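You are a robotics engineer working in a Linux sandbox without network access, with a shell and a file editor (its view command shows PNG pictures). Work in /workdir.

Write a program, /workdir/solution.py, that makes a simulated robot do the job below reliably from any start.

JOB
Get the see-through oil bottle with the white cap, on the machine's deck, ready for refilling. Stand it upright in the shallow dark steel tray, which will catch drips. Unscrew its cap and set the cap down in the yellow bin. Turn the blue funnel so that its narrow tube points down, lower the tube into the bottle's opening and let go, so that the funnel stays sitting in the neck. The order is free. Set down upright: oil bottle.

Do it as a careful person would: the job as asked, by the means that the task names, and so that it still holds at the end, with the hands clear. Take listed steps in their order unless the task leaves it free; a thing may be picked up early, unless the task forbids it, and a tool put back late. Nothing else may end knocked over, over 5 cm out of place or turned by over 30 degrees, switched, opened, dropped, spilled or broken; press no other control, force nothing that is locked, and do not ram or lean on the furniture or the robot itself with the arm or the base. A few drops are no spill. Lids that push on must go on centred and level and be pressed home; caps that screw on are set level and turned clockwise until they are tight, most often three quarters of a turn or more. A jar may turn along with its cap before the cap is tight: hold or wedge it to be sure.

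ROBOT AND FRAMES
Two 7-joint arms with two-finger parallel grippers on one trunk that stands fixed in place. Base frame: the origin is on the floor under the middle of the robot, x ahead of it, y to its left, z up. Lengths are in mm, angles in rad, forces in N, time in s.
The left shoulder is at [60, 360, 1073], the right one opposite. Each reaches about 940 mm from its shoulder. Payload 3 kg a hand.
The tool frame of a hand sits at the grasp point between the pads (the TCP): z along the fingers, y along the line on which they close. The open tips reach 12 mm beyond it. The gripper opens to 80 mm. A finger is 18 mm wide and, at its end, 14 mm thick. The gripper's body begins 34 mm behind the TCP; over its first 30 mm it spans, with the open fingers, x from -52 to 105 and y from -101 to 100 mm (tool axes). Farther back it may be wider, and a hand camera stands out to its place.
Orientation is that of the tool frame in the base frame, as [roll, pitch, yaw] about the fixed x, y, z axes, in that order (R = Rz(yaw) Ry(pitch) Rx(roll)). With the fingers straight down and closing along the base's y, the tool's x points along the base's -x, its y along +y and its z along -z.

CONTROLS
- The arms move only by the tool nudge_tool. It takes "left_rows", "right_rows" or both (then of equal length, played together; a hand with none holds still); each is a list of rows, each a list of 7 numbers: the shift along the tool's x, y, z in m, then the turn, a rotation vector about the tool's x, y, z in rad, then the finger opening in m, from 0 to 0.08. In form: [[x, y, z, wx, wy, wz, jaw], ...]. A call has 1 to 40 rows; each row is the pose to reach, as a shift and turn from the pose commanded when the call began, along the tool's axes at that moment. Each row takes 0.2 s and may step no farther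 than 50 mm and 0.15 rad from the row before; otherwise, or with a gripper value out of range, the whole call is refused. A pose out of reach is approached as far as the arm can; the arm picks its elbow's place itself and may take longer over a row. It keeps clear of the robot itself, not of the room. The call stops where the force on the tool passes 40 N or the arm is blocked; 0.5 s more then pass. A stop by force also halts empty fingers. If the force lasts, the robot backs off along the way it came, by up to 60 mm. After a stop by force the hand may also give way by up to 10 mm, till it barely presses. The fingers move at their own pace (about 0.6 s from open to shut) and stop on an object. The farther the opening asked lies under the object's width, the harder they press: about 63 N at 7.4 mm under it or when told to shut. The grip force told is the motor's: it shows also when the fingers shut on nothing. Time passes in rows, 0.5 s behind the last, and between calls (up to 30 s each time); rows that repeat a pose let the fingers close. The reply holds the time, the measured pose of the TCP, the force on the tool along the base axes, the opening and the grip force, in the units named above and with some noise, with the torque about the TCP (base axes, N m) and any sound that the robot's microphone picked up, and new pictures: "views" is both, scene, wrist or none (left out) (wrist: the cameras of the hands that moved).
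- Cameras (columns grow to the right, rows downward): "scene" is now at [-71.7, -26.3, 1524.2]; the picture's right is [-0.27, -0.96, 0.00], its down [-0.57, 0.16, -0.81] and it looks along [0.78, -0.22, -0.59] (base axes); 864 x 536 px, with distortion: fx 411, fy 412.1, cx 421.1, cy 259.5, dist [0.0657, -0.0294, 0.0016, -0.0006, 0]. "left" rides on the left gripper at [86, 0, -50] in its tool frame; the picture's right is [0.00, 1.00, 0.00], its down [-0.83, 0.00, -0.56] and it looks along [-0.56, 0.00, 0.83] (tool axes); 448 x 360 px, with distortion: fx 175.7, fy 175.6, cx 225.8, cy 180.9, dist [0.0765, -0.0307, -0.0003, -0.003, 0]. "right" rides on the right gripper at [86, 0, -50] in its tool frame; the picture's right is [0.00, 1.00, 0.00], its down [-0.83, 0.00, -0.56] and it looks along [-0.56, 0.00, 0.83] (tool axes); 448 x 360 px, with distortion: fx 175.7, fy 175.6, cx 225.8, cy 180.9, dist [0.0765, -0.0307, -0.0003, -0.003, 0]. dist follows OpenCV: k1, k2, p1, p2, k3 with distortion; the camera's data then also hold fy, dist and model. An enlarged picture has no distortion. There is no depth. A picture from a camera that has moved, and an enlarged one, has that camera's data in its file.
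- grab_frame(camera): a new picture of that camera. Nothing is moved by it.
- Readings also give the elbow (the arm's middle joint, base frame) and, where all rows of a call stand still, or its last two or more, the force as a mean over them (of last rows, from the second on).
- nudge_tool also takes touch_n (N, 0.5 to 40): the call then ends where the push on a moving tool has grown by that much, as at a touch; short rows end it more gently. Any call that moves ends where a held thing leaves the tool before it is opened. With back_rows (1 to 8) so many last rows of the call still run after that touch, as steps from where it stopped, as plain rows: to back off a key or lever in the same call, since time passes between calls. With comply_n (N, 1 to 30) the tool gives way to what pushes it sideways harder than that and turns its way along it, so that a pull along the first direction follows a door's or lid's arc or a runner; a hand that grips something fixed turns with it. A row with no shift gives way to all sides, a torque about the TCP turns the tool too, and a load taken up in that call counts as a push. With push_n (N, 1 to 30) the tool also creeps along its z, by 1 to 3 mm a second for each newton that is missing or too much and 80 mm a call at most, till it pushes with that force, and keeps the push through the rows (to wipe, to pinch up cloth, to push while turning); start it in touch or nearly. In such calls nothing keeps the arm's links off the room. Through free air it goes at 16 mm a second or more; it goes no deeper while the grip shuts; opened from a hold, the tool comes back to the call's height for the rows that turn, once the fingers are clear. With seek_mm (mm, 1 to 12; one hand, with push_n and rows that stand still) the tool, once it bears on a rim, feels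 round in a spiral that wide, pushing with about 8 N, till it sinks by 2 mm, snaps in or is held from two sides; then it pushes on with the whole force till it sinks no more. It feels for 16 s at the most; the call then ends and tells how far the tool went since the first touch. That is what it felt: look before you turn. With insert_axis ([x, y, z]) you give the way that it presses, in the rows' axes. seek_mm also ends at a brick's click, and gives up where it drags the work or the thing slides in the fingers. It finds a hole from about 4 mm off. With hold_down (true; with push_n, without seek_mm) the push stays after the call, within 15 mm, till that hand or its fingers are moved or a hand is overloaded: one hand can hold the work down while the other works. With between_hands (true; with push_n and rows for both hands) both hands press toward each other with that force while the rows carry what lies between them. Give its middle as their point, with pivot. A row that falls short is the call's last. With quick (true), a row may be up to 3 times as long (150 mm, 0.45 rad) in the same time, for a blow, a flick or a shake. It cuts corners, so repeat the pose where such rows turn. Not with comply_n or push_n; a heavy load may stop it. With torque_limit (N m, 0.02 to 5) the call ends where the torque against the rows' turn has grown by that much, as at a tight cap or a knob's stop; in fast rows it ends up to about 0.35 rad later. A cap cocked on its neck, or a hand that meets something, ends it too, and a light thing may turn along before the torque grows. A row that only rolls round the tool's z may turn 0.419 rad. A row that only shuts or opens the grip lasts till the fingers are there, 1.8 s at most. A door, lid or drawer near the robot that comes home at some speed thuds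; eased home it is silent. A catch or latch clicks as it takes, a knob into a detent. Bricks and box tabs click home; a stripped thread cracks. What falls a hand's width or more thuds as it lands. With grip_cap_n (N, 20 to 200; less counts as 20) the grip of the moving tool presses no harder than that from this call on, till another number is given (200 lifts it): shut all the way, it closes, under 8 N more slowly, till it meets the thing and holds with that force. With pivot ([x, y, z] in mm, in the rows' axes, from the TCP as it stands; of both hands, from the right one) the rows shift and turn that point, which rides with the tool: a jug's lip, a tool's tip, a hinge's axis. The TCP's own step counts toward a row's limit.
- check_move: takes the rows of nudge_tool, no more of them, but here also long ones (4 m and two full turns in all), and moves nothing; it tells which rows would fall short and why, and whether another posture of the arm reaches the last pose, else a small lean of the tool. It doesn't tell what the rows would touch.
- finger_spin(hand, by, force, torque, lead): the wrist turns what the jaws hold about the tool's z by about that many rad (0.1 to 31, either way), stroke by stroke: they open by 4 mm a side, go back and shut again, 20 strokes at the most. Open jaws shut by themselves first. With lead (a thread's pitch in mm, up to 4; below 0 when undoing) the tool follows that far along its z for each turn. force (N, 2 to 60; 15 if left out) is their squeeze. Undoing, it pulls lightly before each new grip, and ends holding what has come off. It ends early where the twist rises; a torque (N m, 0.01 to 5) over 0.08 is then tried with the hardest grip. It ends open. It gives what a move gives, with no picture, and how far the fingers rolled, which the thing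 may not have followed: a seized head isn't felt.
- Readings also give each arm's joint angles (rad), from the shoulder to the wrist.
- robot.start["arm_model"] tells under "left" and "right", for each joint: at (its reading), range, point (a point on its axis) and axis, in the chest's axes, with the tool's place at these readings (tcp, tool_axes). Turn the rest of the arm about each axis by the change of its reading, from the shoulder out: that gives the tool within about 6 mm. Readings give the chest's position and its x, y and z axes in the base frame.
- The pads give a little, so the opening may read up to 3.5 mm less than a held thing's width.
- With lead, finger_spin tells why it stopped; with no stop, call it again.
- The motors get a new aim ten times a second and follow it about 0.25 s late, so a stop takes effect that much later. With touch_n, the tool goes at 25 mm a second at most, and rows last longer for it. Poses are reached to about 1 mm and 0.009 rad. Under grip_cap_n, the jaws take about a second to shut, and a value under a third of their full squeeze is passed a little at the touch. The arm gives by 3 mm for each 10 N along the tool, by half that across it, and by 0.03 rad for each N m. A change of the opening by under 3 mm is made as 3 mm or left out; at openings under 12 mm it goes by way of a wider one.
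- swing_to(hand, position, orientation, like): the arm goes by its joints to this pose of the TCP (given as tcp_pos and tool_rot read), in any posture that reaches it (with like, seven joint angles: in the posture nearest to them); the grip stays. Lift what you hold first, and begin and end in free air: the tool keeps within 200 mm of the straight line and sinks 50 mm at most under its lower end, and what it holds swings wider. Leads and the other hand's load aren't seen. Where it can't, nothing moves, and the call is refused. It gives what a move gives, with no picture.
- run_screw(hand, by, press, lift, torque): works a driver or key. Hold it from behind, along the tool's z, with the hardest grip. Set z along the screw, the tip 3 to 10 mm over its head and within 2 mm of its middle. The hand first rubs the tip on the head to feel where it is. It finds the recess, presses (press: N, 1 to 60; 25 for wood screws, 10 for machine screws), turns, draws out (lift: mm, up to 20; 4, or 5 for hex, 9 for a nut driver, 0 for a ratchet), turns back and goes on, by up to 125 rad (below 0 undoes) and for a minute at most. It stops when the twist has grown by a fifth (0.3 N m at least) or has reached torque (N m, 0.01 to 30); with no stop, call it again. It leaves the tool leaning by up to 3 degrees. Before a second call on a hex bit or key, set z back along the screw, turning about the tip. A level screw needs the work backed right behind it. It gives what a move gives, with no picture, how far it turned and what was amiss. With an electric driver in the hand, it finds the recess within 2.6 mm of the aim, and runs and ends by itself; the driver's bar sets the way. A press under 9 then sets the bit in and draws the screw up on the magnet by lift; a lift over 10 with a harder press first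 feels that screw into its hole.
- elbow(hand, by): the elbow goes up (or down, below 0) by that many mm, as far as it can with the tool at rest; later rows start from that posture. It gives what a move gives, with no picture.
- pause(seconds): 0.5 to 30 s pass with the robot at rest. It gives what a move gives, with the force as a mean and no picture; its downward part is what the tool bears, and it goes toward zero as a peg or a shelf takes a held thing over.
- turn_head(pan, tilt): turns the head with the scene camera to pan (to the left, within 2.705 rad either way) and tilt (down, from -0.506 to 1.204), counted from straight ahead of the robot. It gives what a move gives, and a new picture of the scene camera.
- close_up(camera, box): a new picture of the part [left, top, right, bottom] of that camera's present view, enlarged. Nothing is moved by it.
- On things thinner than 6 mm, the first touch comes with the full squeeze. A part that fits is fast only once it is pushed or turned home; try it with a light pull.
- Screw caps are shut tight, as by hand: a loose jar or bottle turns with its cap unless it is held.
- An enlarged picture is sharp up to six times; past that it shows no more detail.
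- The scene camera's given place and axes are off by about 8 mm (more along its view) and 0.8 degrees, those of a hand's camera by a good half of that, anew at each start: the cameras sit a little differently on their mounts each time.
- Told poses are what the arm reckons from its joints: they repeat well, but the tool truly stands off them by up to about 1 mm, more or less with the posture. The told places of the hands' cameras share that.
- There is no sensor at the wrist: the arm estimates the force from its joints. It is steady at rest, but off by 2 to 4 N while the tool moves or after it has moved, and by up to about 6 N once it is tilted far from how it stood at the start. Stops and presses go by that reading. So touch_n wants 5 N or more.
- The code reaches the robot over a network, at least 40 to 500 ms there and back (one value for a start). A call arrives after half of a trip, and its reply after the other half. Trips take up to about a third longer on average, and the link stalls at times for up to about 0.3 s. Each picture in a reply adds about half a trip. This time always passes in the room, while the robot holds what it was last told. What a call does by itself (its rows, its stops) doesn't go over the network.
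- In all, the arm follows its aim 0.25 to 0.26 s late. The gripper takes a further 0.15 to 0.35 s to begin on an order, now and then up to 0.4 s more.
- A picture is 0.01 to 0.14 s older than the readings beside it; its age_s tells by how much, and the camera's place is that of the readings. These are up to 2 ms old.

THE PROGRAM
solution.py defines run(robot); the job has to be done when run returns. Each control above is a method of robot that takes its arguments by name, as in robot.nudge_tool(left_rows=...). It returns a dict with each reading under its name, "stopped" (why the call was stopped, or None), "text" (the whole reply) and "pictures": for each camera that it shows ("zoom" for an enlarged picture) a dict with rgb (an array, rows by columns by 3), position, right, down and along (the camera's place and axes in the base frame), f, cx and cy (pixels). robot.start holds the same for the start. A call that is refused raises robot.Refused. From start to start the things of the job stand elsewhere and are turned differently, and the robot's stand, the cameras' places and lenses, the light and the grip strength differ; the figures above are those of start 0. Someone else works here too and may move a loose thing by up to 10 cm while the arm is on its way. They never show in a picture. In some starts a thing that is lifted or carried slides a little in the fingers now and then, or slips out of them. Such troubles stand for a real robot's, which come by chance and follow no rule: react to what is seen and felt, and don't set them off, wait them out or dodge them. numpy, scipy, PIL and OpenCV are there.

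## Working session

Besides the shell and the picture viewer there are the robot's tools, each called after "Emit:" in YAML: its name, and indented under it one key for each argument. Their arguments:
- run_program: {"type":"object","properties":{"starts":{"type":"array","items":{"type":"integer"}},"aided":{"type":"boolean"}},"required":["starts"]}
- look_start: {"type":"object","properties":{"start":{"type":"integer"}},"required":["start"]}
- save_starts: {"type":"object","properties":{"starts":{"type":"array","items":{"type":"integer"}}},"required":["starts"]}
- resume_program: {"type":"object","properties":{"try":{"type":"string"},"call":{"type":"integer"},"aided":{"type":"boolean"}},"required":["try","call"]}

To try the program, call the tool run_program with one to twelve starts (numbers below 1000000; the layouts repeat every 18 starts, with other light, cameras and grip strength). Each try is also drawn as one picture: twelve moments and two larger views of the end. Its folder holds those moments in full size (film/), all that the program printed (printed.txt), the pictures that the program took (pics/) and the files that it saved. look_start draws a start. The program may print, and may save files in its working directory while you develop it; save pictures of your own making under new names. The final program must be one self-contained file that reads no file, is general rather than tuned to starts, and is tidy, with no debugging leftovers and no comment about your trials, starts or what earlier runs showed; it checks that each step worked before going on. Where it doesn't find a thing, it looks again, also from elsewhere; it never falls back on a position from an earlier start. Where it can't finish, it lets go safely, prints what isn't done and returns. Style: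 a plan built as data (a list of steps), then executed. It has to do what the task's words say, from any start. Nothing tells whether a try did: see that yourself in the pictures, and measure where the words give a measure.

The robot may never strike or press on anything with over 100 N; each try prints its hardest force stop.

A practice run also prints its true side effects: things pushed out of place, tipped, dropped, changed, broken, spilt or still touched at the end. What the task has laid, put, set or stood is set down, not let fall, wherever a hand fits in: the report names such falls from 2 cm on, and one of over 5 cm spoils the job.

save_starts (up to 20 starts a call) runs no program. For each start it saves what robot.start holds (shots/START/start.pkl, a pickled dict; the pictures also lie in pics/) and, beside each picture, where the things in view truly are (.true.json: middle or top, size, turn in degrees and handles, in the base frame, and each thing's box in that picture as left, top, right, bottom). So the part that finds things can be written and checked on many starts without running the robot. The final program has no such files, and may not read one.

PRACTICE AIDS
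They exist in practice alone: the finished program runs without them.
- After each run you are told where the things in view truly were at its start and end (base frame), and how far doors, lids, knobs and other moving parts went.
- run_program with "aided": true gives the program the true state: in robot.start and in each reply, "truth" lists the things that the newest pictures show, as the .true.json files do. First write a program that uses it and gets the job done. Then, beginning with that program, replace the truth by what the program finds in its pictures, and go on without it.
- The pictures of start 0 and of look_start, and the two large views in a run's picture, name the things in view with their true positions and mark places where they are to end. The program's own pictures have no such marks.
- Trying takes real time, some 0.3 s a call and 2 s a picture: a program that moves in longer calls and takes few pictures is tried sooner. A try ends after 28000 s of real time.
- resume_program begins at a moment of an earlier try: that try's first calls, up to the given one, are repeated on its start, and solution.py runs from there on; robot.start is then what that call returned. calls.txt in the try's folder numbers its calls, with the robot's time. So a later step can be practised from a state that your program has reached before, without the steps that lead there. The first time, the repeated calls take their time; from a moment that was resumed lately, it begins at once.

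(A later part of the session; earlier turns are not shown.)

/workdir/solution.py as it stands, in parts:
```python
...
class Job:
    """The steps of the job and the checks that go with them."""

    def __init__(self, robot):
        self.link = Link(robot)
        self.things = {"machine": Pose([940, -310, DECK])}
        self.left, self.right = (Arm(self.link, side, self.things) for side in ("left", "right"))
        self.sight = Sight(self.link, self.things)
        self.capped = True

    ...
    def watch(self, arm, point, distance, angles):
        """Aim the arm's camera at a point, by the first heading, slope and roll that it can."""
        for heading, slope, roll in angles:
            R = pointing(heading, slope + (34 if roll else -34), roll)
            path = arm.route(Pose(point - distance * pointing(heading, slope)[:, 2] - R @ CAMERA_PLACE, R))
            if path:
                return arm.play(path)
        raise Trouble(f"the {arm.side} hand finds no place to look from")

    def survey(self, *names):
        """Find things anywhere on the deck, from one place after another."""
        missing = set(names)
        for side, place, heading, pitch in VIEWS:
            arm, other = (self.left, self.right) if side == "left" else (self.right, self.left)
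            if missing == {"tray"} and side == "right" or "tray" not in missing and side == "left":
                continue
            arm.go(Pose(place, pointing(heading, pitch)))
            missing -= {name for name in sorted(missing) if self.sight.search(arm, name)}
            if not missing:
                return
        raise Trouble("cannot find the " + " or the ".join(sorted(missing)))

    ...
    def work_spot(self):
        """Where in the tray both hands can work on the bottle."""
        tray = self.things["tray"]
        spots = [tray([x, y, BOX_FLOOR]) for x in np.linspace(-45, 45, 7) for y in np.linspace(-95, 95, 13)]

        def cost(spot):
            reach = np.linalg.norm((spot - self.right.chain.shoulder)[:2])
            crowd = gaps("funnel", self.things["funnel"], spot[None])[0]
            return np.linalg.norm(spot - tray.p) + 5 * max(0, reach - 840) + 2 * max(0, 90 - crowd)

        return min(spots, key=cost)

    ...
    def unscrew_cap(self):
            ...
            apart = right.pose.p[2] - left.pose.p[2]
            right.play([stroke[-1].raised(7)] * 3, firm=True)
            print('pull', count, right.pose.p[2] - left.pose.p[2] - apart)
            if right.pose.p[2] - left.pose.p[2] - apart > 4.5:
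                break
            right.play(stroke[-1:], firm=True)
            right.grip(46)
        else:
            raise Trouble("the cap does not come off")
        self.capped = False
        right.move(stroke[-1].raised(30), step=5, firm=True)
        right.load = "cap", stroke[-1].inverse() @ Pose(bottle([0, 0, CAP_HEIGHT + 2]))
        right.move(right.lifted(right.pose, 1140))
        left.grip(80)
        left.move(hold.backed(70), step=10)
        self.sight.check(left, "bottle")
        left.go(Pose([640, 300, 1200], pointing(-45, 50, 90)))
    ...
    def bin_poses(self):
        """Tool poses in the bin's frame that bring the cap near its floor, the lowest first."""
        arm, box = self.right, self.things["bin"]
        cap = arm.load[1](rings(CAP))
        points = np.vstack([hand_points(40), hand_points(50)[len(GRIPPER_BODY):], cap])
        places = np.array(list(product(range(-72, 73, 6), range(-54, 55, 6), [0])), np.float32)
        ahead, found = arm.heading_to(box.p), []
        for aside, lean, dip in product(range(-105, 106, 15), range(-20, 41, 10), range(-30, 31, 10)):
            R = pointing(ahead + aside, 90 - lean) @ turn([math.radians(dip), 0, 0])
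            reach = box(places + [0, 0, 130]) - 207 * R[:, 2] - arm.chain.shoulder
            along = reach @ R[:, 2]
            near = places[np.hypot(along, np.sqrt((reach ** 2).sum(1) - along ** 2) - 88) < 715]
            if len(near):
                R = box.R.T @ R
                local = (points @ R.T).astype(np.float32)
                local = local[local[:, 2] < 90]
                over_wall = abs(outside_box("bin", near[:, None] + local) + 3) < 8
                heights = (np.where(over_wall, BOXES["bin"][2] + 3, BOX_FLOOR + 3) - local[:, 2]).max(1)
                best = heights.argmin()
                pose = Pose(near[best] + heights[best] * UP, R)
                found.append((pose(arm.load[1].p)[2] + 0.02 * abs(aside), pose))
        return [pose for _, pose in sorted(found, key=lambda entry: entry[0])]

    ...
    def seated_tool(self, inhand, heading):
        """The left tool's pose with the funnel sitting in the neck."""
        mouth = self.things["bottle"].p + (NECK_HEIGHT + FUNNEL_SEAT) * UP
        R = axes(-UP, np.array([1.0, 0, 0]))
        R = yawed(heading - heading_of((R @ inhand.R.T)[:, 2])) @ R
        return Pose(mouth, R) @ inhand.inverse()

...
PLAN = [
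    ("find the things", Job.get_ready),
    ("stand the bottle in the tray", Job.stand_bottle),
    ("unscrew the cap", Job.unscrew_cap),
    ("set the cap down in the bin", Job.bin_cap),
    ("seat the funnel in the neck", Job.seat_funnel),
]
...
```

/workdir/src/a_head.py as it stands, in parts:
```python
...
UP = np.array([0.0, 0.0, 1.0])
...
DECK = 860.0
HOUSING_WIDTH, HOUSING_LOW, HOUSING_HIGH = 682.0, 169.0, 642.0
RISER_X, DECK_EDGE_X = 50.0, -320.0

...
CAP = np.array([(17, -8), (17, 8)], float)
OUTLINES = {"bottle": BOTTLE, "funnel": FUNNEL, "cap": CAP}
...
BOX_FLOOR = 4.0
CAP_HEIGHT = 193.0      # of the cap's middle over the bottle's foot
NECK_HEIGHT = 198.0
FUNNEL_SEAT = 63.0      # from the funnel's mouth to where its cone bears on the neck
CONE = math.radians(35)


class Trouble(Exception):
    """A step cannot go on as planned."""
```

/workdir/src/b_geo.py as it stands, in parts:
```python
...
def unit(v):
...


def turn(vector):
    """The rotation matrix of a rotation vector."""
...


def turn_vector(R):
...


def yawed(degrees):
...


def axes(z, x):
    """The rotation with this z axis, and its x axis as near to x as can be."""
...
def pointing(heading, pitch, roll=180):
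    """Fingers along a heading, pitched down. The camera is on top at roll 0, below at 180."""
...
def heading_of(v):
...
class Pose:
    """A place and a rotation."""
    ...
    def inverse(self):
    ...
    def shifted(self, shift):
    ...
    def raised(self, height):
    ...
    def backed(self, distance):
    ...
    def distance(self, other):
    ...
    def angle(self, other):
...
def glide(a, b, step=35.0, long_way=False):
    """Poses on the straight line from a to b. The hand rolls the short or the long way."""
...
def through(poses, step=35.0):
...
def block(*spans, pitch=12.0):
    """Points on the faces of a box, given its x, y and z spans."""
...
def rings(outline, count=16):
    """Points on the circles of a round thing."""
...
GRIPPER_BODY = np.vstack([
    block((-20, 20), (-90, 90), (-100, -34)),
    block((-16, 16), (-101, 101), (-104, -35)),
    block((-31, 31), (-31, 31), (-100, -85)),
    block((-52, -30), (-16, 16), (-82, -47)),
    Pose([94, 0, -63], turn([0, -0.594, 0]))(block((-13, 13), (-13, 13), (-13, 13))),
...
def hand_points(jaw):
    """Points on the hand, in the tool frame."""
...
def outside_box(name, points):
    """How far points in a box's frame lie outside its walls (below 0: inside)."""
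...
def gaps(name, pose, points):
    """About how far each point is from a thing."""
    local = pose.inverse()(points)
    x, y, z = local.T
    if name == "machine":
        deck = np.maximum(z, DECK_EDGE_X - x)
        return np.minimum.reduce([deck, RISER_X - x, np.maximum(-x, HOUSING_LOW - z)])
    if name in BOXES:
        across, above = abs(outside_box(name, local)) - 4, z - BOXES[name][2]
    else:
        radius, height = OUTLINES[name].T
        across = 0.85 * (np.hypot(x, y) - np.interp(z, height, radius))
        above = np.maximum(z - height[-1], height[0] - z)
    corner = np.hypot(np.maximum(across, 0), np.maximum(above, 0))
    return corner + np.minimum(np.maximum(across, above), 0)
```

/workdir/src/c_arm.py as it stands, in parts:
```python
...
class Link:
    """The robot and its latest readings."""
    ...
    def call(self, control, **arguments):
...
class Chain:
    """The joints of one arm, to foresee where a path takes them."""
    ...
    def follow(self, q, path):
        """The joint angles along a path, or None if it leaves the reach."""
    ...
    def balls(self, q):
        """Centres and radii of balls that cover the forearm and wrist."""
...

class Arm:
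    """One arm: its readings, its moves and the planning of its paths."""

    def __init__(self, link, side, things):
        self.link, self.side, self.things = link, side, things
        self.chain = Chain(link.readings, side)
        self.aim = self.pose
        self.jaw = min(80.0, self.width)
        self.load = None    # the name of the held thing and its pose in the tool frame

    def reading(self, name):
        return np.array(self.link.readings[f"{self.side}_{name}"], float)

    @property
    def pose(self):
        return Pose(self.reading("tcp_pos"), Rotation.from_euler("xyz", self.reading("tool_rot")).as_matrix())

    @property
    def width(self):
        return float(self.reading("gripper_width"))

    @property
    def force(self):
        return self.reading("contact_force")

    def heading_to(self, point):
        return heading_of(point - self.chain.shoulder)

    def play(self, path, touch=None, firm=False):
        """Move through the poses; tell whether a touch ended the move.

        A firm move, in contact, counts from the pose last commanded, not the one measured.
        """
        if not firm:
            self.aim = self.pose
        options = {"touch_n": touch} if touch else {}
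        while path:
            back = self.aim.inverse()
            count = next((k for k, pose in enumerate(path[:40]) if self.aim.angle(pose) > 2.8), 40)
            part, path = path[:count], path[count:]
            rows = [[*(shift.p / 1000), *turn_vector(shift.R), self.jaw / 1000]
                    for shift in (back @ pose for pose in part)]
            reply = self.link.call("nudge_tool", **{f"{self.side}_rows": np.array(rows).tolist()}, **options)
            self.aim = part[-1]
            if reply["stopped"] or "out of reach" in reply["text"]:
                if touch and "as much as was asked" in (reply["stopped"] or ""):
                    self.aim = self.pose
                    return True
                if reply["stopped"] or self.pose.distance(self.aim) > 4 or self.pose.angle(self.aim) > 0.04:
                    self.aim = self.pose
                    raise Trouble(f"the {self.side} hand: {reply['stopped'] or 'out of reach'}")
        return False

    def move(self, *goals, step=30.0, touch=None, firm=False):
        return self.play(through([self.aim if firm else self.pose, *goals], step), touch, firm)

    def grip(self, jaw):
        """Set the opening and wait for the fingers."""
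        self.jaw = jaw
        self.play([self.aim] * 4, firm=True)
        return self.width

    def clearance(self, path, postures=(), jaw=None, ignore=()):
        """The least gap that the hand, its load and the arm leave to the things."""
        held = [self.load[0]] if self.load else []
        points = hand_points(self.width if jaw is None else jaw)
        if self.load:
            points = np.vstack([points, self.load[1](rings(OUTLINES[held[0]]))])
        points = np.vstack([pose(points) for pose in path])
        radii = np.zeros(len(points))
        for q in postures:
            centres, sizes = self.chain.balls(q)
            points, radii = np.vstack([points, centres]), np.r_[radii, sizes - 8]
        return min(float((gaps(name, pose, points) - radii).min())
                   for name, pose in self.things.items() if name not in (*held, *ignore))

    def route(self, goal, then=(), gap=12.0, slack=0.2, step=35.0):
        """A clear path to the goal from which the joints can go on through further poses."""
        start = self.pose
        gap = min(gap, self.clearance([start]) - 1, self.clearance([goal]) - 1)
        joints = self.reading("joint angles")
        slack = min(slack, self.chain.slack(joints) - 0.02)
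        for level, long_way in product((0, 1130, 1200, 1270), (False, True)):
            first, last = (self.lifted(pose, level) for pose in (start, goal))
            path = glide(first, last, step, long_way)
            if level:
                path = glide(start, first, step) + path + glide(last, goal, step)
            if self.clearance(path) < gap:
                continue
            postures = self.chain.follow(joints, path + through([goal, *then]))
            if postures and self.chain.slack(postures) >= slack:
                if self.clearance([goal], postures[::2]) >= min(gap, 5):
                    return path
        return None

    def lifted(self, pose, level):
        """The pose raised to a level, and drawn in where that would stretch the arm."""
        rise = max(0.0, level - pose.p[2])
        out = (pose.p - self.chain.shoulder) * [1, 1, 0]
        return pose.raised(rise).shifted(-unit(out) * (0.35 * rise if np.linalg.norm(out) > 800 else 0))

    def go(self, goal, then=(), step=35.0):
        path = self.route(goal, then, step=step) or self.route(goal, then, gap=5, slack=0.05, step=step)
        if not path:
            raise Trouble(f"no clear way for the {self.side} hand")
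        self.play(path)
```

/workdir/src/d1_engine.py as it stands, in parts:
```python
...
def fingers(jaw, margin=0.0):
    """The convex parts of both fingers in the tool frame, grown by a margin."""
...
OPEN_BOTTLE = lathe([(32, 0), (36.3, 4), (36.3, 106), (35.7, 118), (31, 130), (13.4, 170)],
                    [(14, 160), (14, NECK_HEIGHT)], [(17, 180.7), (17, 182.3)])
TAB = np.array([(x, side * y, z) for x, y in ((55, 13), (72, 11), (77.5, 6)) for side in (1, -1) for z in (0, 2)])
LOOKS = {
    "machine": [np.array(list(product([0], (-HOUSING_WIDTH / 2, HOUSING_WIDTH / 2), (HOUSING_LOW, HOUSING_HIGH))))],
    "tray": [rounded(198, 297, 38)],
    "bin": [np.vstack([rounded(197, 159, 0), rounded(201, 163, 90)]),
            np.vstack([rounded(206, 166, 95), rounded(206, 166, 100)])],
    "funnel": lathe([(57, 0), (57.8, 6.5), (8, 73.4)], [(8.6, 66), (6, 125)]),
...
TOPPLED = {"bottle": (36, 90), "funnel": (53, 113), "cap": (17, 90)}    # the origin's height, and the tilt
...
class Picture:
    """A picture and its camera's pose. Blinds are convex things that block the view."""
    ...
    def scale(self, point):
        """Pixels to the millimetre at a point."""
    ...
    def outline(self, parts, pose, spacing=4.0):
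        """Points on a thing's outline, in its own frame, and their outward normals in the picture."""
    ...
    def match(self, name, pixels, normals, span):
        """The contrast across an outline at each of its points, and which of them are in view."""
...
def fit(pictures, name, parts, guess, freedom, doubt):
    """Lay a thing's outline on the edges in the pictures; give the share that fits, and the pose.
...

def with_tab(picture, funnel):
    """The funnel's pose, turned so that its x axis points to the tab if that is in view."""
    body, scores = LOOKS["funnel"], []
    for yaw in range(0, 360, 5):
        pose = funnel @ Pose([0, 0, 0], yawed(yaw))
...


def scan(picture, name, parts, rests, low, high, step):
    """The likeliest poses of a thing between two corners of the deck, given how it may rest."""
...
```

View /workdir/pics/m1.png

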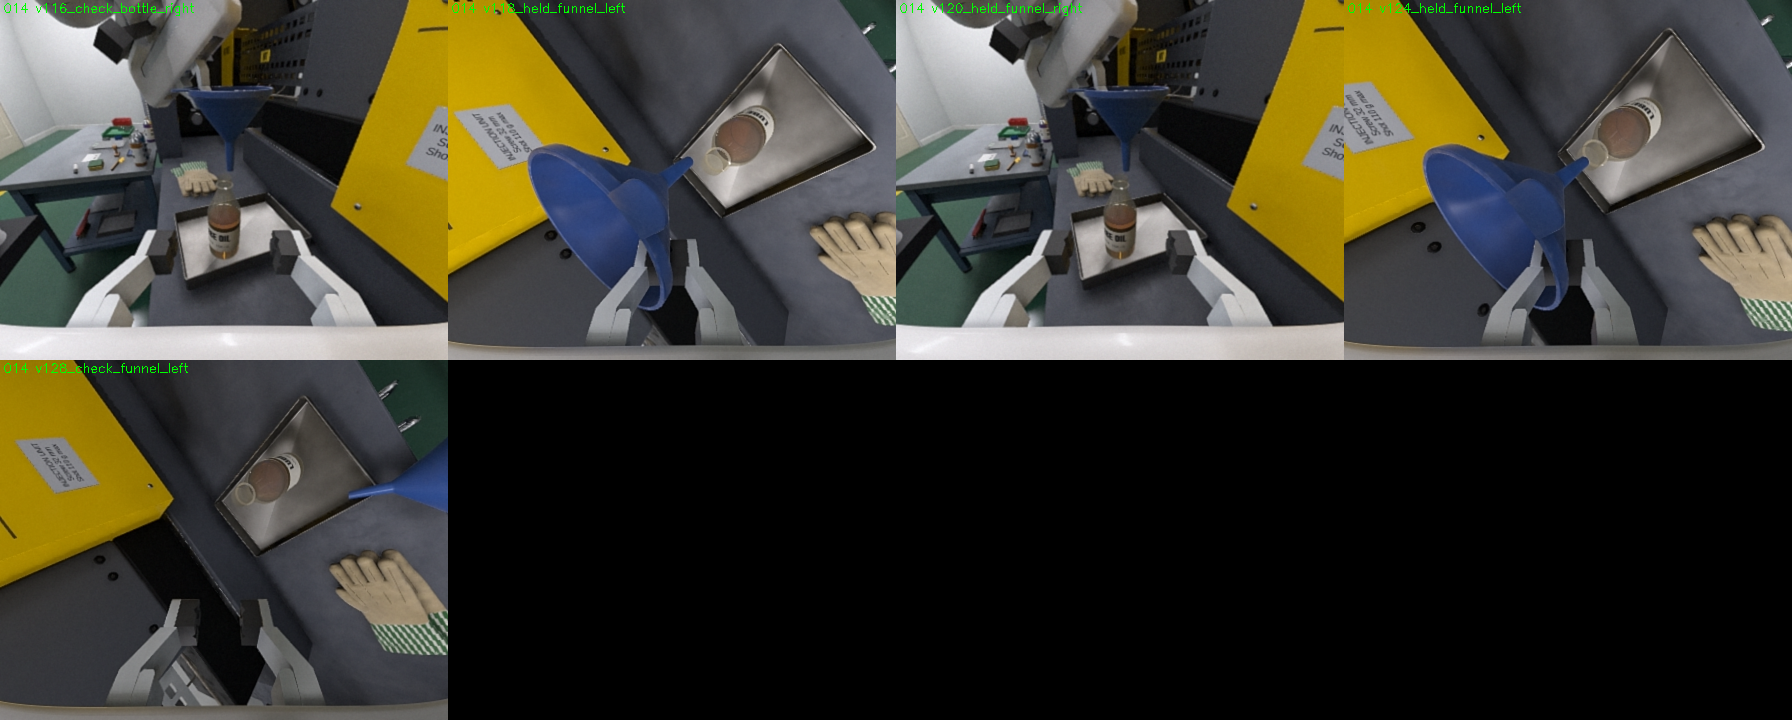

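```bash
cd /workdir; cp -r src src_old; cat > src/d2_sight.py <<'EOF'
def resting_poses(name, toppled=False):
    """The ways in which a thing may rest on the deck."""
    if toppled:
        height, tilt = TOPPLED[name]
        lying = turn([0, math.radians(tilt), 0])
        return [Pose([0, 0, DECK + height], yawed(yaw) @ lying) for yaw in range(0, 360, 12)]
    yaws = range(0, 180, 6) if name in BOXES else [0]
    return [Pose([0, 0, DECK + (CAP[1, 1] if name == "cap" else 0)], yawed(yaw)) for yaw in yaws]


def upright(pose):
    return pose.z[2] > 0.98


class Sight:
    """Finds things with the hand cameras and keeps their poses up to date."""

    LIKELY, SURE = 0.6, 0.8     # shares of an outline that must fit

    def __init__(self, link, things):
        self.link, self.things = link, things
        self.looks = dict(LOOKS)

    def picture(self, arm):
        raw = self.link.call("grab_frame", camera=arm.side)["pictures"][arm.side]
        blinds = [*fingers(arm.width, 1.5), block((-20, 24), (-90, 90), (-40, -33), pitch=30)]
        return Picture(raw, arm.pose @ arm.mount, [arm.pose(part) for part in blinds])

    def calibrate(self, arm):
        """Find how the camera sits on the hand, from the shut fingers in front of the housing."""
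        arm.grip(0)
        pixels = Picture(self.link.robot.start["pictures"][arm.side], arm.mount).pixels(np.vstack(fingers(0)[:4]))
        box = [*(pixels.min(0) - 20), *(pixels.max(0) + [20, 0])]
        raw = self.link.call("close_up", camera=arm.side, box=[int(edge) for edge in box])["pictures"]["zoom"]
        arm.grip(80)
        parts = [arm.mount.inverse()(part) for part in fingers(0)]
        guesses = [Pose([x, y, 0]) for x, y in product((-5, 0, 5), repeat=2)]
        share, pose = best_fit([Picture(raw, Pose([0, 0, 0]))], "fingers", parts, guesses, [4] * 3 + [0.006] * 3, 5)
        if share > self.LIKELY:
            arm.mount = arm.mount @ pose.inverse()
        return share > self.LIKELY

    def settled(self, name, pose):
        """The pose of an upright thing, put on the deck or on the floor of the box that it is in."""
        boxed = name in OUTLINES and any(outside_box(box, self.things[box].inverse()(pose.p)) < 0
                                         for box in BOXES if box in self.things)
        return pose.raised(resting_poses(name)[0].p[2] + BOX_FLOOR * boxed - pose.p[2])

    def refine(self, pictures, name, guess):
        """Fit a thing that rests on the deck."""
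        if name == "machine":
            freedom = [30, 30, 0, 0, 0, 0]
        elif upright(guess):
            guess, freedom = self.settled(name, guess), [20, 20, 0.7, 0, 0, 0.2 * (name in BOXES)]
        else:
            freedom = [20, 20, 10, 0.2, 0.2, 0.3]
        return fit(pictures, name, self.looks[name], guess, freedom, 6 if name == "cap" else 12)

    def search(self, pictures, name, low, high, toppled=False):
        """Fits of a thing between two corners of the deck."""
        rests, step = resting_poses(name, toppled), 4 if name == "cap" else 8
        return [self.refine(pictures, name, guess) for picture in pictures
                for guess in scan(picture, name, self.looks[name], rests, low, high, step)[:5]]

    def accept(self, pictures, name, fits):
        """Take the best fit as the thing's pose, if it is good enough."""
        share, pose = max(fits, key=lambda found: found[0], default=(0, None))
        if share > self.LIKELY:
            self.things[name] = with_tab(pictures, pose) if name == "funnel" else pose
        return share > self.LIKELY

    def find(self, pictures, name):
        """Look for a thing all over the deck."""
        corners = [(850, -480), (1150, -180)]
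        if name != "machine":
            corners = self.things["machine"]([(DECK_EDGE_X, -380, 0), (RISER_X, 700, 0)])[:, :2]
        fits = self.search(pictures, name, *corners)
        if name in TOPPLED and not any(share > self.SURE for share, _ in fits):
            fits += self.search(pictures, name, *corners, toppled=True)
        return self.accept(pictures, name, fits)

    def check(self, pictures, name):
        """Look for a thing where it was last, and near there."""
        pose = self.things[name]
        share, found = self.refine(pictures, name, pose)
        fits = [(share + 0.05, found)]
        if share < self.SURE:
            fits += self.search(pictures, name, pose.p[:2] - 130, pose.p[:2] + 130, not upright(pose))
        return self.accept(pictures, name, fits)

    def track(self, pictures, name, tool):
        """Look for a thing that is off the deck and may have swung about a tool's pads."""
        inhand, fits = tool.inverse() @ self.things[name], []
        for swing in (0, 0.15, -0.15, 0.35, -0.35):
            guess = tool @ Pose([0, 0, 0], turn([0, swing, 0])) @ inhand
            fits.append(fit(pictures, name, self.looks[name], guess, [10] * 3 + [0.15] * 3, 10))
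            if fits[-1][0] > self.SURE:
                break
        return self.accept(pictures, name, fits)


EOF
python3 - <<'EOF'
s=open('/workdir/src/d1_engine.py').read()
a=s.index("def with_tab"); b=s.index("def scan(")
s=s[:a]+'''def with_tab(pictures, funnel):
    """The funnel's pose, turned so that its x axis points to the tab if that is in view."""
    best = 0.6, funnel
    for picture, yaw in product(pictures, range(0, 360, 6)):
        pose = funnel @ Pose([0, 0, 0], yawed(yaw))
        points, normals = picture.outline([TAB, LOOKS["funnel"][0]], pose, 2.0)
        on_tab = points[:, 0] > 62
        if on_tab.sum() > 3:
            span = max(1.2, 3 * picture.scale(pose.p))
            strength, _ = picture.match("funnel", picture.pixels(pose(points[on_tab])), normals[on_tab], span)
            best = max(best, (strength.sum() / (on_tab.sum() + 3), pose), key=lambda entry: entry[0])
    return best[1]


'''+s[b:]
open('/workdir/src/d1_engine.py','w').write(s)

s=open('/workdir/src/c_arm.py').read()
a=s.index("class Arm:")
s=s[:a]+'''class Arm:
    """One arm: its readings, its moves and the planning of its paths."""

    def __init__(self, link, side, things):
        self.link, self.side, self.things = link, side, things
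        self.chain = Chain(link.readings, side)
        camera = link.readings["pictures"][side]
        view = np.column_stack([camera["right"], camera["down"], camera["along"]])
        self.mount = self.pose.inverse() @ Pose(camera["position"], view)
        self.aim = self.pose
        self.jaw = min(80.0, self.width)
        self.other = None
        self.load = None        # the name of the held thing
        self.inhand = None      # its pose in the tool frame

    def reading(self, name):
        return np.array(self.link.readings[f"{self.side}_{name}"], float)

    @property
    def pose(self):
        return Pose(self.reading("tcp_pos"), Rotation.from_euler("xyz", self.reading("tool_rot")).as_matrix())

    @property
    def width(self):
        return float(self.reading("gripper_width"))

    def heading_to(self, point):
        return heading_of(point - self.chain.shoulder)

    def hold(self, name):
        """Note that a thing now goes with the hand."""
        self.load, self.inhand = name, self.pose.inverse() @ self.things[name]

    def carrying(self, pose):
        """The tool's pose that puts the load in this pose."""
        return pose @ self.inhand.inverse()

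    def play(self, path, touch=None, firm=False):
        """Move through the poses; tell whether a touch ended the move.

        A firm move, in contact, counts from the pose last commanded, not the one measured.
        """
        if not firm:
            self.aim = self.pose
        options = {"touch_n": touch} if touch else {}
        while path:
            back = self.aim.inverse()
            count = next((k for k, pose in enumerate(path[:40]) if self.aim.angle(pose) > 2.8), 40)
            part, path = path[:count], path[count:]
            rows = [[*(shift.p / 1000), *turn_vector(shift.R), self.jaw / 1000]
                    for shift in (back @ pose for pose in part)]
            reply = self.link.call("nudge_tool", **{f"{self.side}_rows": np.array(rows).tolist()}, **options)
            stop = reply["stopped"]
            if "out of reach" in reply["text"] and (self.pose.distance(part[-1]) > 4 or self.pose.angle(part[-1]) > 0.04):
                stop = stop or "its goal is out of reach"
            self.aim = self.pose if stop else part[-1]
            self.mind_load()
            if stop and "as much as was asked" in stop:
                return True
            if stop:
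                raise Trouble(f"the {self.side} hand stopped: {stop}")
        return False

    def mind_load(self):
        """Let the load's pose follow the hand, as long as the fingers are not empty."""
        name = self.load
        if name and self.width < EMPTY_WIDTH:
            self.load = None
            del self.things[name]
            raise Trouble(f"the {name} has slipped out of the {self.side} hand")
        if name:
            self.things[name] = self.pose @ self.inhand

    def move(self, *goals, step=30.0, touch=None, firm=False):
        return self.play(through([self.aim if firm else self.pose, *goals], step), touch, firm)

    def grip(self, jaw):
        """Set the opening and wait for the fingers."""
        self.jaw = jaw
        self.play([self.aim] * 4, firm=True)
        return self.width

    def release(self, jaw):
        self.load = None
        self.grip(jaw)

    def clearance(self, path, postures=(), jaw=None, ignore=()):
        """The least gap that the hand, its load and the arm leave to the things and the other arm."""
        points = hand_points(max(self.width, self.jaw) if jaw is None else jaw)
        if self.load:
            points = np.vstack([points, self.inhand(rings(OUTLINES[self.load]))])
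        points = np.vstack([pose(points) for pose in path])
        radii = np.zeros(len(points))
        for q in postures:
            centres, sizes = self.chain.balls(q)
            points, radii = np.vstack([points, centres]), np.r_[radii, sizes - 8]
        found = [gaps(name, pose, points) for name, pose in self.things.items() if name not in (self.load, *ignore)]
        if "arm" not in ignore:
            hand = cKDTree(self.other.pose(hand_points(self.other.width)))
            found.append(hand.query(points, distance_upper_bound=120)[0] - 10)
            for centre, size in zip(*self.other.chain.balls(self.other.reading("joint angles"))):
                found.append(np.linalg.norm(points - centre, axis=1) - size - 5)
        return float((np.min(found, axis=0) - radii).min())

    def route(self, goal, then=(), gap=15.0, slack=0.2, step=35.0):
        """A clear path to the goal from which the joints can go on through further poses."""
        start, joints = self.pose, self.reading("joint angles")
        at_goal = self.clearance([goal])
        if at_goal < 4:
            return None
        gap = min(gap, self.clearance([start]) - 1, at_goal - 1)
        slack = min(slack, self.chain.slack(joints) - 0.02)
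        arm_gap = min(gap, 5, self.clearance([start], [joints]) - 1)
        for level, long_way in product((0, 1130, 1200, 1270), (False, True)):
            first, last = (self.lifted(pose, level) for pose in (start, goal))
            path = glide(first, last, step, long_way)
            if level:
                path = glide(start, first, step) + path + glide(last, goal, step)
            if self.clearance(path) < gap:
                continue
            postures = self.chain.follow(joints, path + through([goal, *then]))
            if postures and self.chain.slack(postures) >= slack and self.clearance([goal], postures[::2]) >= arm_gap:
                return path
        return None

    def lifted(self, pose, level):
        """The pose raised to a level, and drawn in where that would stretch the arm."""
        rise = max(0.0, level - pose.p[2])
        out = (pose.p - self.chain.shoulder) * [1, 1, 0]
        return pose.raised(rise).shifted(-unit(out) * (0.35 * rise if np.linalg.norm(out) > 800 else 0))

    def try_go(self, goal, then=(), step=35.0):
        """Move to the goal by a clear path; tell whether there was one."""
        path = self.route(goal, then, step=step) or self.route(goal, then, gap=6, slack=0.05, step=step)
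        if path:
            self.play(path)
        return bool(path)

    def go(self, goal, then=(), step=35.0):
        if not self.try_go(goal, then, step):
            raise Trouble(f"the {self.side} hand finds no clear way")


'''
open('/workdir/src/c_arm.py','w').write(s)
s=open('/workdir/src/a_head.py').read()
s=s.replace("RISER_X, DECK_EDGE_X = 50.0, -320.0","HOUSING_X, RISER_X, DECK_EDGE_X = -13.0, 37.0, -333.0")
s=s.replace("CONE = math.radians(35)\n","CONE = math.radians(35)\nEMPTY_WIDTH = 1.0       # shut fingers that read less than this hold nothing\n")
open('/workdir/src/a_head.py','w').write(s)
s=open('/workdir/src/b_geo.py').read()
s=s.replace("np.maximum(-x, HOUSING_LOW - z)","np.maximum(HOUSING_X - x, HOUSING_LOW - z)")
open('/workdir/src/b_geo.py','w').write(s)
EOF
cat > src/e_job.py <<'EOF'
# ---------------------------------------------------------------- the job

# Where the hands go to look over the deck: the side, the tool's place, its heading and its pitch.
VIEWS = [("right", (690, -400, 1250), 0, 86), ("right", (690, -130, 1250), 0, 86), ("left", (690, 170, 1250), 0, 86),
         ("right", (640, -280, 1200), -10, 70), ("left", (620, 300, 1220), -30, 70),
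         ("right", (780, -330, 1230), 10, 90), ("left", (780, 60, 1230), -20, 90)]


class Job:
    """The steps of the job and the checks that go with them."""

    def __init__(self, robot):
        self.link = Link(robot)
        self.things = {}
        self.left, self.right = (Arm(self.link, side, self.things) for side in ("left", "right"))
        self.left.other, self.right.other = self.right, self.left
        self.sight = Sight(self.link, self.things)
        self.uncalibrated = [self.right, self.left]
        self.capped = True

    # ------------------------------------------------------------ looking

    def park(self, arm):
        if not arm.load:
            arm.go(Pose([560, -400 * arm.chain.inward, 1250], pointing(0, 80)))

    def view(self, *arms):
        return [self.sight.picture(arm) for arm in arms]

    def survey(self, *names):
        """Find things anywhere on the deck, from more and more places till all are found."""
        missing, pictures = list(names), []
        for count, (side, place, heading, pitch) in enumerate(VIEWS, 1):
            arm = getattr(self, side)
            if not arm.load and arm.try_go(Pose(place, pointing(heading, pitch))):
                pictures += self.view(arm)
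                if count >= 3 or missing == ["machine"]:
                    missing = [name for name in missing if not self.sight.find(pictures, name)]
            if not missing:
                return
        raise Trouble("cannot find the " + " or the ".join(missing))

    def look(self, arm, name):
        """Update a thing's pose with a hand's camera; tell whether it was seen."""
        holder = next((hand for hand in (self.left, self.right) if hand.load == name), None)
        if not holder:
            return self.sight.check(self.view(arm), name)
        seen = self.sight.track(self.view(*{arm, holder}), name, holder.pose)
        holder.hold(name)
        return seen

    def unmoved(self, arm, name, limit):
        """Look at a thing and tell whether it is still where it was."""
        before = self.things[name]
        if not self.look(arm, name):
            raise Trouble(f"the {name} is not to be seen")
        after = self.things[name]
        turned = abs(np.cross(before.x, after.x)[2]) if name in BOXES else 0
        return before.distance(after) + 150 * turned < limit

    def watch(self, arm, point, distance, angles):
        """Aim the arm's camera at a point, by the first heading, slope and roll that it can."""
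        for heading, slope, roll in angles:
            camera = Pose(point, pointing(heading, slope, roll) @ yawed(90)).backed(distance)
            path = arm.route(camera @ arm.mount.inverse())
            if path:
                return arm.play(path)
        raise Trouble(f"the {arm.side} hand finds no place to look from")

    def calibrate(self, arm):
        """Hold the fingers in front of the plain housing, to learn where the camera sits."""
        places = [(0, 0), (100, 0), (200, -15)] if arm is self.right else [(300, -30), (270, -25), (330, -35)]
        for aside, heading in places:
            R = pointing(heading, 45)
            if arm.try_go(Pose(self.things["machine"]([-320, aside, 310]) - R @ arm.mount.p, R)):
                if self.sight.calibrate(arm):
                    return self.uncalibrated.remove(arm)
        raise Trouble(f"cannot make out the {arm.side} fingers")

    def lost(self):
        """The things that the job needs but has no pose for."""
        return [name for name in ("machine", "tray", "bin", "bottle", "funnel", "cap")
                if name not in self.things and not (name == "cap" and self.capped)]

    def find_things(self):
        self.park(self.left)
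        if self.uncalibrated:
            self.survey("machine")
            for arm in list(self.uncalibrated):
                self.calibrate(arm)
                self.park(arm)
            self.survey("machine", *self.lost())
        else:
            self.survey(*self.lost())

    def things_found(self):
        return not self.uncalibrated and not self.lost()

    # ------------------------------------------------------------ gripping

    @staticmethod
    def standoff(grasp):
        return grasp.backed(75).raised(20 * max(0.0, -grasp.z[2]))

    def choose(self, arm, name, grasps, jaw):
        """The first grasp that the arm can get to and go on from."""
        for grasp, onward in grasps(self.things[name]):
            standoff = self.standoff(grasp)
            if arm.clearance(through([standoff, grasp.backed(40), grasp], 15), jaw=jaw, ignore=[name]) > 8:
                if arm.route(standoff, [grasp, *onward], slack=0.3) or arm.pose.distance(standoff) < 20:
                    return grasp, onward
        raise Trouble(f"the {arm.side} hand has no room to grip the {name}")

    def reach(self, arm, name, grasps, jaw):
        """Bring the open fingers round a thing, looking on the way in case it has been moved."""
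        arm.jaw = jaw
        for _ in range(5):
            grasp, onward = self.choose(arm, name, grasps, jaw)
            arm.go(self.standoff(grasp), [grasp, *onward])
            if self.unmoved(arm, name, 15):
                grasp = min((pose for pose, _ in grasps(self.things[name])), key=grasp.angle)
                if arm.pose.angle(grasp) < 0.2:
                    touched = arm.move(grasp.backed(40), grasp, step=6, touch=10)
                    if not touched and self.unmoved(arm, name, 6):
                        return
                    arm.move(grasp.backed(40), self.standoff(grasp), step=10)
        raise Trouble(f"the {arm.side} hand cannot get to the {name}")

    def take(self, arm, name, grasps, jaw, widths):
        self.reach(arm, name, grasps, jaw)
        if not widths[0] < arm.grip(0) < widths[1]:
            raise Trouble(f"the {arm.side} hand has missed the {name}")

    def pick_up(self, name, grasps, jaw, widths):
        arm = self.right
        if arm.load != name:
            self.take(arm, name, grasps, jaw, widths)
            arm.hold(name)
            arm.move(arm.pose.raised(20), step=7)

    def inside(self, name, box, margin):
        """Whether a thing has been let go within a box."""
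        return (name in self.things and name not in (self.left.load, self.right.load)
                and outside_box(box, self.things[box].inverse()(self.things[name].p)) < -margin)

    # ------------------------------------------------------------ the bottle

    @staticmethod
    def cap_grasp(bottle, heading, pitch=45):
        return Pose(bottle([0, 0, CAP_HEIGHT + (5 if pitch else 0)]), pointing(heading, pitch)).backed(2)

    def cap_grasps(self, bottle):
        ahead = self.right.heading_to(bottle.p)
        for pitch, aside in product((45, 30), (0, -15, 15, -30, 30, 45)):
            grasp = self.cap_grasp(bottle, ahead + aside, pitch)
            yield grasp, [self.right.lifted(grasp, 1130)]

    @staticmethod
    def body_grasps(bottle):
        for heading in (-70, -60, -80, -50, -90):
            yield Pose(bottle([0, 0, 90]), pointing(heading, 5, 0)).backed(7), []

    def work_spot(self):
        """Where in the tray both hands can work on the bottle."""
        tray = self.things["tray"]
        spots = [tray([x, y, BOX_FLOOR]) for x in np.linspace(-45, 45, 7) for y in np.linspace(-95, 95, 13)]

        def cost(spot):
            reach = np.linalg.norm((spot - self.right.chain.shoulder)[:2])
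            crowd = gaps("funnel", self.things["funnel"], spot[None])[0]
            return np.linalg.norm(spot - tray.p) + 5 * max(0, reach - 840) + 2 * max(0, 90 - crowd)

        return min(spots, key=cost)

    def standing_tool(self):
        """The right tool's pose with the bottle standing at the work spot."""
        arm, spot = self.right, self.work_spot()
        R = axes(UP, np.array([1.0, 0, 0]))
        spin = arm.heading_to(spot) - heading_of(arm.carrying(Pose(spot, R)).z)
        return arm.carrying(Pose(spot, yawed(spin) @ R))

    def stand_bottle(self):
        arm = self.right
        self.park(self.left)
        self.pick_up("bottle", self.cap_grasps, jaw=70, widths=(24, 37))
        for _ in range(4):
            goal = self.standing_tool()
            arm.go(goal.raised(55), [goal], step=25)
            if self.unmoved(self.left, "tray", 12):
                break
        self.look(arm, "bottle")
        goal = self.standing_tool()
        arm.move(goal.raised(55), goal.raised(14), step=10)
        arm.move(goal.raised(-8), step=2, touch=5)
        if arm.pose.distance(goal) > 7:
            raise Trouble("the bottle has not met the tray's floor")
        arm.release(46)
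        self.unmoved(arm, "bottle", 6)

    def bottle_stands(self):
        return self.inside("bottle", "tray", 30) and upright(self.things["bottle"])

    def unscrew_cap(self):
        left, right = self.left, self.right
        if right.pose.distance(self.things["bottle"].raised(CAP_HEIGHT)) > 15:
            self.reach(right, "bottle", self.cap_grasps, jaw=60)
        self.take(left, "bottle", self.body_grasps, jaw=80, widths=(64, 76))
        self.unmoved(right, "bottle", 6)
        bottle = self.things["bottle"]
        ahead = right.heading_to(bottle.p)
        stroke = [self.cap_grasp(bottle, ahead + aside) for aside in np.linspace(-18, 36, 10)]
        right.jaw = 46
        right.move(stroke[0])
        for _ in range(14):
            if not 28 < right.grip(0) < 37:
                raise Trouble("the right hand has missed the cap")
            right.play(stroke[1:] + stroke[-1:], firm=True)
            apart = right.pose.p[2] - left.pose.p[2]
            right.play([stroke[-1].raised(7)] * 3, firm=True)
            if right.pose.p[2] - left.pose.p[2] - apart > 4.5:
                break
            right.play(stroke[-1:], firm=True)
            right.grip(46)
            right.move(*stroke[::-1])
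        else:
            raise Trouble("the cap does not come off")
        self.capped = False
        self.sight.looks["bottle"] = OPEN_BOTTLE
        self.things["cap"] = bottle.raised(CAP_HEIGHT + 9)
        right.hold("cap")
        right.move(stroke[-1].raised(30), step=5, firm=True)
        right.move(right.lifted(right.pose, 1140))
        left.grip(80)
        left.move(left.pose.backed(75), step=10)
        self.unmoved(left, "bottle", 6)
        left.go(Pose([640, 300, 1200], pointing(-45, 50, 90)))

    def cap_off(self):
        return not self.capped

    # ------------------------------------------------------------ the cap

    def bin_poses(self):
        """Tool poses in the bin's frame that bring the cap near its floor, the lowest first."""
        arm, box = self.right, self.things["bin"]
        points = np.vstack([hand_points(40), hand_points(50)[len(GRIPPER_BODY):], arm.inhand(rings(CAP))])
        places = np.array(list(product(range(-72, 73, 6), range(-54, 55, 6), [0])), np.float32)
        face = self.things["machine"].p[0] + HOUSING_X
        ahead, found = arm.heading_to(box.p), []
        for aside, lean, dip in product(range(-105, 106, 15), range(-20, 41, 10), range(-30, 31, 10)):
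            R = pointing(ahead + aside, 90 - lean) @ turn([math.radians(dip), 0, 0])
            reach = box(places + [0, 0, 130]) - 207 * R[:, 2] - arm.chain.shoulder
            along = reach @ R[:, 2]
            near = places[(np.hypot(along, np.sqrt((reach ** 2).sum(1) - along ** 2) - 88) < 715)
                          & (box(places)[:, 0] + (points @ R[0]).max() < face - 10)]
            if len(near):
                R = box.R.T @ R
                local = (points @ R.T).astype(np.float32)
                local = local[local[:, 2] < 90]
                over_wall = abs(outside_box("bin", near[:, None] + local) + 3) < 8
                heights = (np.where(over_wall, BOXES["bin"][2] + 3, BOX_FLOOR + 3) - local[:, 2]).max(1)
                best = (heights + 0.01 * np.linalg.norm(near, axis=1)).argmin()
                pose = Pose(near[best] + heights[best] * UP, R)
                found.append((pose(arm.inhand.p)[2] + 0.02 * abs(aside), pose))
        return [pose for _, pose in sorted(found, key=lambda entry: entry[0])]

    def bin_cap(self):
        arm = self.right
        for _ in range(4):
            box = self.things["bin"]
            for low in self.bin_poses()[:60]:
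                high = low.raised(115 - low(hand_points(40))[:, 2].min())
                way_in = [box @ high, box @ low]
                entry = arm.lifted(way_in[0], way_in[0].p[2] + 30)
                if arm.clearance(way_in, ignore=["bin"]) > 6 and arm.route(entry, way_in, slack=0.1):
                    break
            else:
                raise Trouble("the right hand cannot reach into the bin")
            arm.go(entry, way_in)
            if self.unmoved(arm, "bin", 8):
                break
        high, low = self.things["bin"] @ high, self.things["bin"] @ low
        arm.move(high)
        arm.move(low, step=5, touch=7)
        if arm.pose.distance(low) > 15:
            raise Trouble("the hand has caught on the bin")
        arm.release(46)
        arm.move(high, step=12)
        self.sight.check(self.view(arm), "cap")
        arm.move(entry)

    def cap_in_bin(self):
        return self.inside("cap", "bin", 10)

    # ------------------------------------------------------------ the funnel

    def tube_grasps(self, funnel):
        ahead = self.right.heading_to(funnel.p)
        for pitch, aside in product((45, 30), (0, -15, 15, -30, 30, -45, 45, 60)):
            grasp = Pose(funnel([0, 0, 100]), pointing(ahead + aside, pitch))
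            yield grasp, [self.right.lifted(grasp, 1100)]

    def rim_grasps(self, funnel):
        """Grasps with the fingers astride the cone's wall, away from the tab."""
        grasps = []
        for around, flip in product(range(60, 301, 15), (-1, 1)):
            out = funnel.R @ yawed(around)[:, 0]
            inward = funnel.z * math.cos(CONE) - out * math.sin(CONE)
            grasps.append(Pose(funnel.p + 56 * out + 12 * inward, axes(inward, flip * np.cross(funnel.z, out))))
        for grasp in sorted(grasps, key=lambda pose: pose.z @ [-0.3, 0.8, 0.5])[:20]:
            seated = self.seated_tool(grasp.inverse() @ funnel)
            yield grasp, [seated.raised(90), seated]

    def seated_tool(self, inhand):
        """The left tool's pose with the funnel sitting in the neck."""
        mouth = self.things["bottle"].p + (NECK_HEIGHT + FUNNEL_SEAT) * UP
        R = axes(-UP, np.array([1.0, 0, 0]))
        R = yawed(-45 - heading_of((R @ inhand.R.T)[:, 2])) @ R
        return Pose(mouth, R) @ inhand.inverse()

    def turn_funnel(self):
        """Take the funnel by its tube, turn it over and pass it to the left hand."""
        left, right = self.left, self.right
        self.pick_up("funnel", self.tube_grasps, jaw=56, widths=(10, 21))
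        R = pointing(60, 15, 0)
        mouth = np.array([self.things["machine"].p[0] - 210, -150, 1130])
        right.go(Pose(mouth - R @ right.inhand.p, R))
        self.unmoved(right, "funnel", 6)
        self.take(left, "funnel", self.rim_grasps, jaw=36, widths=(EMPTY_WIDTH, 8))
        right.release(56)
        left.hold("funnel")
        right.move(right.pose.backed(70))

    def funnel_turned(self):
        return self.left.load == "funnel" or self.funnel_sits()

    def seat_funnel(self):
        left, right = self.left, self.right
        self.unmoved(left, "funnel", 6)
        seated = self.seated_tool(left.inhand)
        left.go(seated.raised(90), [seated])
        neck = self.things["bottle"].raised(NECK_HEIGHT).p
        self.watch(right, neck, 330, product((60, 75, 45, 30), (30, 40), (0, 180)))
        for _ in range(5):
            pictures = self.view(left, right)
            if not (self.sight.check(pictures, "bottle") and self.sight.track(pictures, "funnel", left.pose)):
                raise Trouble("the bottle and the funnel are not both to be seen")
            left.hold("funnel")
            seated = self.seated_tool(left.inhand)
            if left.pose.distance(seated.raised(78)) < 2.5 and left.pose.angle(seated) < 0.03:
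                break
            left.move(seated.raised(78), step=15)
        left.move(seated.raised(-6), step=3, touch=5)
        if left.pose.distance(seated) > 8:
            left.move(seated.raised(90), step=8)
            raise Trouble("the tube has not gone into the neck")
        pads = left.pose
        left.release(24)
        left.move(pads.backed(70), step=10)
        if not self.sight.track(self.view(left, right), "funnel", pads):
            del self.things["funnel"]

    def funnel_sits(self):
        if "funnel" not in self.things or "funnel" in (self.left.load, self.right.load):
            return False
        funnel, neck = self.things["funnel"], self.things["bottle"].raised(NECK_HEIGHT)
        return funnel.z[2] < -0.9 and np.linalg.norm(funnel([0, 0, FUNNEL_SEAT]) - neck.p) < 10

    # ------------------------------------------------------------ hands off

    def clear_hands(self):
        """Open the hands that carry nothing and draw them back."""
        for arm in (self.right, self.left):
            if not arm.load:
                arm.grip(min(80, max(24, arm.width + 14)))
                if arm.clearance([arm.pose]) < 30 or arm.pose.p[2] < 1100:
                    arm.move(arm.pose.backed(70), step=10)
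        for arm in (self.right, self.left):
            self.park(arm)

    def hands_clear(self):
        return all(arm.clearance([arm.pose]) > 100 for arm in (self.left, self.right))

    def recover(self):
        """After trouble, take nothing on the deck for granted."""
        self.clear_hands()
        keep = ["machine", self.left.load, self.right.load]
        keep += ["cap"] * self.cap_in_bin() + ["funnel"] * ("bottle" in self.things and self.funnel_sits())
        self.survey(*(name for name in self.things if name not in keep))


# Each step: what it is to bring about, how, and the check that it has.
PLAN = [
    ("find the things", Job.find_things, Job.things_found),
    ("stand the bottle in the tray", Job.stand_bottle, Job.bottle_stands),
    ("unscrew the cap", Job.unscrew_cap, Job.cap_off),
    ("set the cap down in the bin", Job.bin_cap, Job.cap_in_bin),
    ("turn the funnel over", Job.turn_funnel, Job.funnel_turned),
    ("seat the funnel in the neck", Job.seat_funnel, Job.funnel_sits),
    ("clear the hands", Job.clear_hands, Job.hands_clear),
]


def run(robot):
    job = Job(robot)
    for _ in range(12):
        step = next((step for step in PLAN if not step[2](job)), None)
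        if step is None:
            print("Done.")
            return
        try:
            note('== ' + step[0])
            step[1](job)
        except Trouble as trouble:
            print(f"Could not {step[0]}: {trouble}.")
            note('TROUBLE', trouble)
            try:
                job.recover()
            except Trouble as trouble:
                print('recover:', trouble)
                return
EOF
cat > src/z_log.py <<'EOF'


import pickle as _pickle, time as _time
np.set_printoptions(precision=1,suppress=True,linewidth=200)
_NAMES={'bottle':'lube oil bottle','cap':'lube oil bottle cap','funnel':'funnel','tray':'purge tray','bin':'yellow regrind bin'}
_f=[None]
def note(*a):
    if _f[0] is None: _f[0]=open('log.txt','w')
    print(*a,file=_f[0],flush=True)
_call=Link.call
def _logged(s,control,**a):
    rep=_call(s,control,**a)
    s.n=getattr(s,'n',0)+1
    l=s.readings
    if control=='nudge_tool':
        h='left' if 'left_rows' in a else 'right'
        extra=[x for x in rep['text'].split('\n') if not x.startswith(('left_','right_','clock','chest','head pan','left joints allow','right joints allow'))]
        note(f"{s.n} {h[0]} t{l['clock']} n{len(a[h+'_rows'])} {l[h+'_tcp_pos']} F{l[h+'_contact_force']} w{l[h+'_gripper_width']}/{l[h+'_grasp_force']} q{np.round(l[h+'_joint angles'],2).tolist()}".replace(', ',' '),*( ['>>',*[e[:200] for e in extra]] if extra else []))
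    seen=s.__dict__.setdefault('seen',{})
    for t in rep.get('truth') or []:
        if 'tilt' in t:
            o=seen.get(t['name'])
            if o is None or np.linalg.norm(np.subtract(o['centre'],t['centre']))>2.5 or abs(o['tilt']-t['tilt'])>2:
                note('      *',t['name'],t['centre'],t['yaw'],t['tilt'])
            seen[t['name']]=t
    if control in('grab_frame','close_up'):
        last={k:v for k,v in l.items() if k not in('pictures','arm_model','text')}
        _pickle.dump({'pic':list(rep['pictures'].values())[0],'last':last},open(f"v{s.n:03d}_{a['camera']}{'_zoom'*(control=='close_up')}.pkl",'wb'))
    return rep
Link.call=_logged
_accept=Sight.accept
def _acc(s,pictures,name,fits):
    ok=_accept(s,pictures,name,fits); fits=sorted(fits,key=lambda f:-f[0]); t=s.link.seen.get(_NAMES.get(name)); err=''
    if fits:
        q,p=fits[0]; p=s.things[name] if ok else p
        second=max([a for a,b in fits if b.distance(p)>15],default=0); tilt=math.degrees(math.acos(np.clip(p.z[2],-1,1)))
        if t:
            c=p({'bottle':[0,0,99],'funnel':[10,0,62.5],'cap':[0,0,0],'tray':[0,0,20],'bin':[0,0,50]}[name])
            err=f"err {c-t['centre']} dtilt {tilt-t['tilt']:.1f}"+(' BAD' if ok and np.linalg.norm(c-t['centre'])>6 else '')
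        note(f"   {s.link.n} see {name} x{len(pictures)} {'ok' if ok else 'NO'} q{q:.2f}/{second:.2f} n{len(fits)} {p.p} tilt {tilt:.1f} yaw {heading_of(p.x):.0f} {err}")
    return ok
Sight.accept=_acc
_cal=Sight.calibrate
_bf=best_fit
def best_fit(*a):
    r=_bf(*a); note('   cal',round(r[0],2),r[1].p); return r
def _dump(job):
    _pickle.dump(dict(things={k:(v.p,v.R) for k,v in job.things.items()},capped=job.capped,arms={a.side:dict(mount=(a.mount.p,a.mount.R),load=a.load,inhand=a.inhand and (a.inhand.p,a.inhand.R),jaw=a.jaw) for a in (job.left,job.right)},readings={k:v for k,v in job.link.readings.items() if k!='truth'}),open(f"s{getattr(job.link,'n',0):03d}.pkl",'wb'))
def _wrap(f):
    def g(job):
        _dump(job); t=_time.process_time()
        try: return f(job)
        except Trouble: _dump(job); raise
        finally: note('cpu',round(_time.process_time()-t,1))
    return g
PLAN=[(a,_wrap(b),*c) for a,b,*c in PLAN]
EOF
cat > mk.sh <<'EOF'
#!/bin/bash
cd /workdir
cat src/a_head.py src/b_geo.py src/c_arm.py src/d1_engine.py src/d2_sight.py src/e_job.py > solution.py
if [ "$1" = dev ]; then cat src/z_log.py >> solution.py; else sed -i '/^ *note(/d' solution.py; fi
python3 -B -c "import solution" && wc -l solution.py
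EOF
python3 - <<'EOF'
s=open('/workdir/src/c_arm.py').read()
s=s.replace('''        if "arm" not in ignore:
            hand = cKDTree(self.other.pose(hand_points(self.other.width)))
            found.append(hand.query(points, distance_upper_bound=120)[0] - 10)
            for centre, size in zip(*self.other.chain.balls(self.other.reading("joint angles"))):
                found.append(np.linalg.norm(points - centre, axis=1) - size - 5)
''','''        hand = cKDTree(self.other.pose(hand_points(self.other.width)))
        found.append(hand.query(points, distance_upper_bound=130)[0] - 10)
        for centre, size in zip(*self.other.chain.balls(self.other.reading("joint angles"))):
            found.append(np.linalg.norm(points - centre, axis=1) - size - 5)
''')
open('/workdir/src/c_arm.py','w').write(s)
EOF
./mk.sh dev
```

```text
1196 solution.py
```

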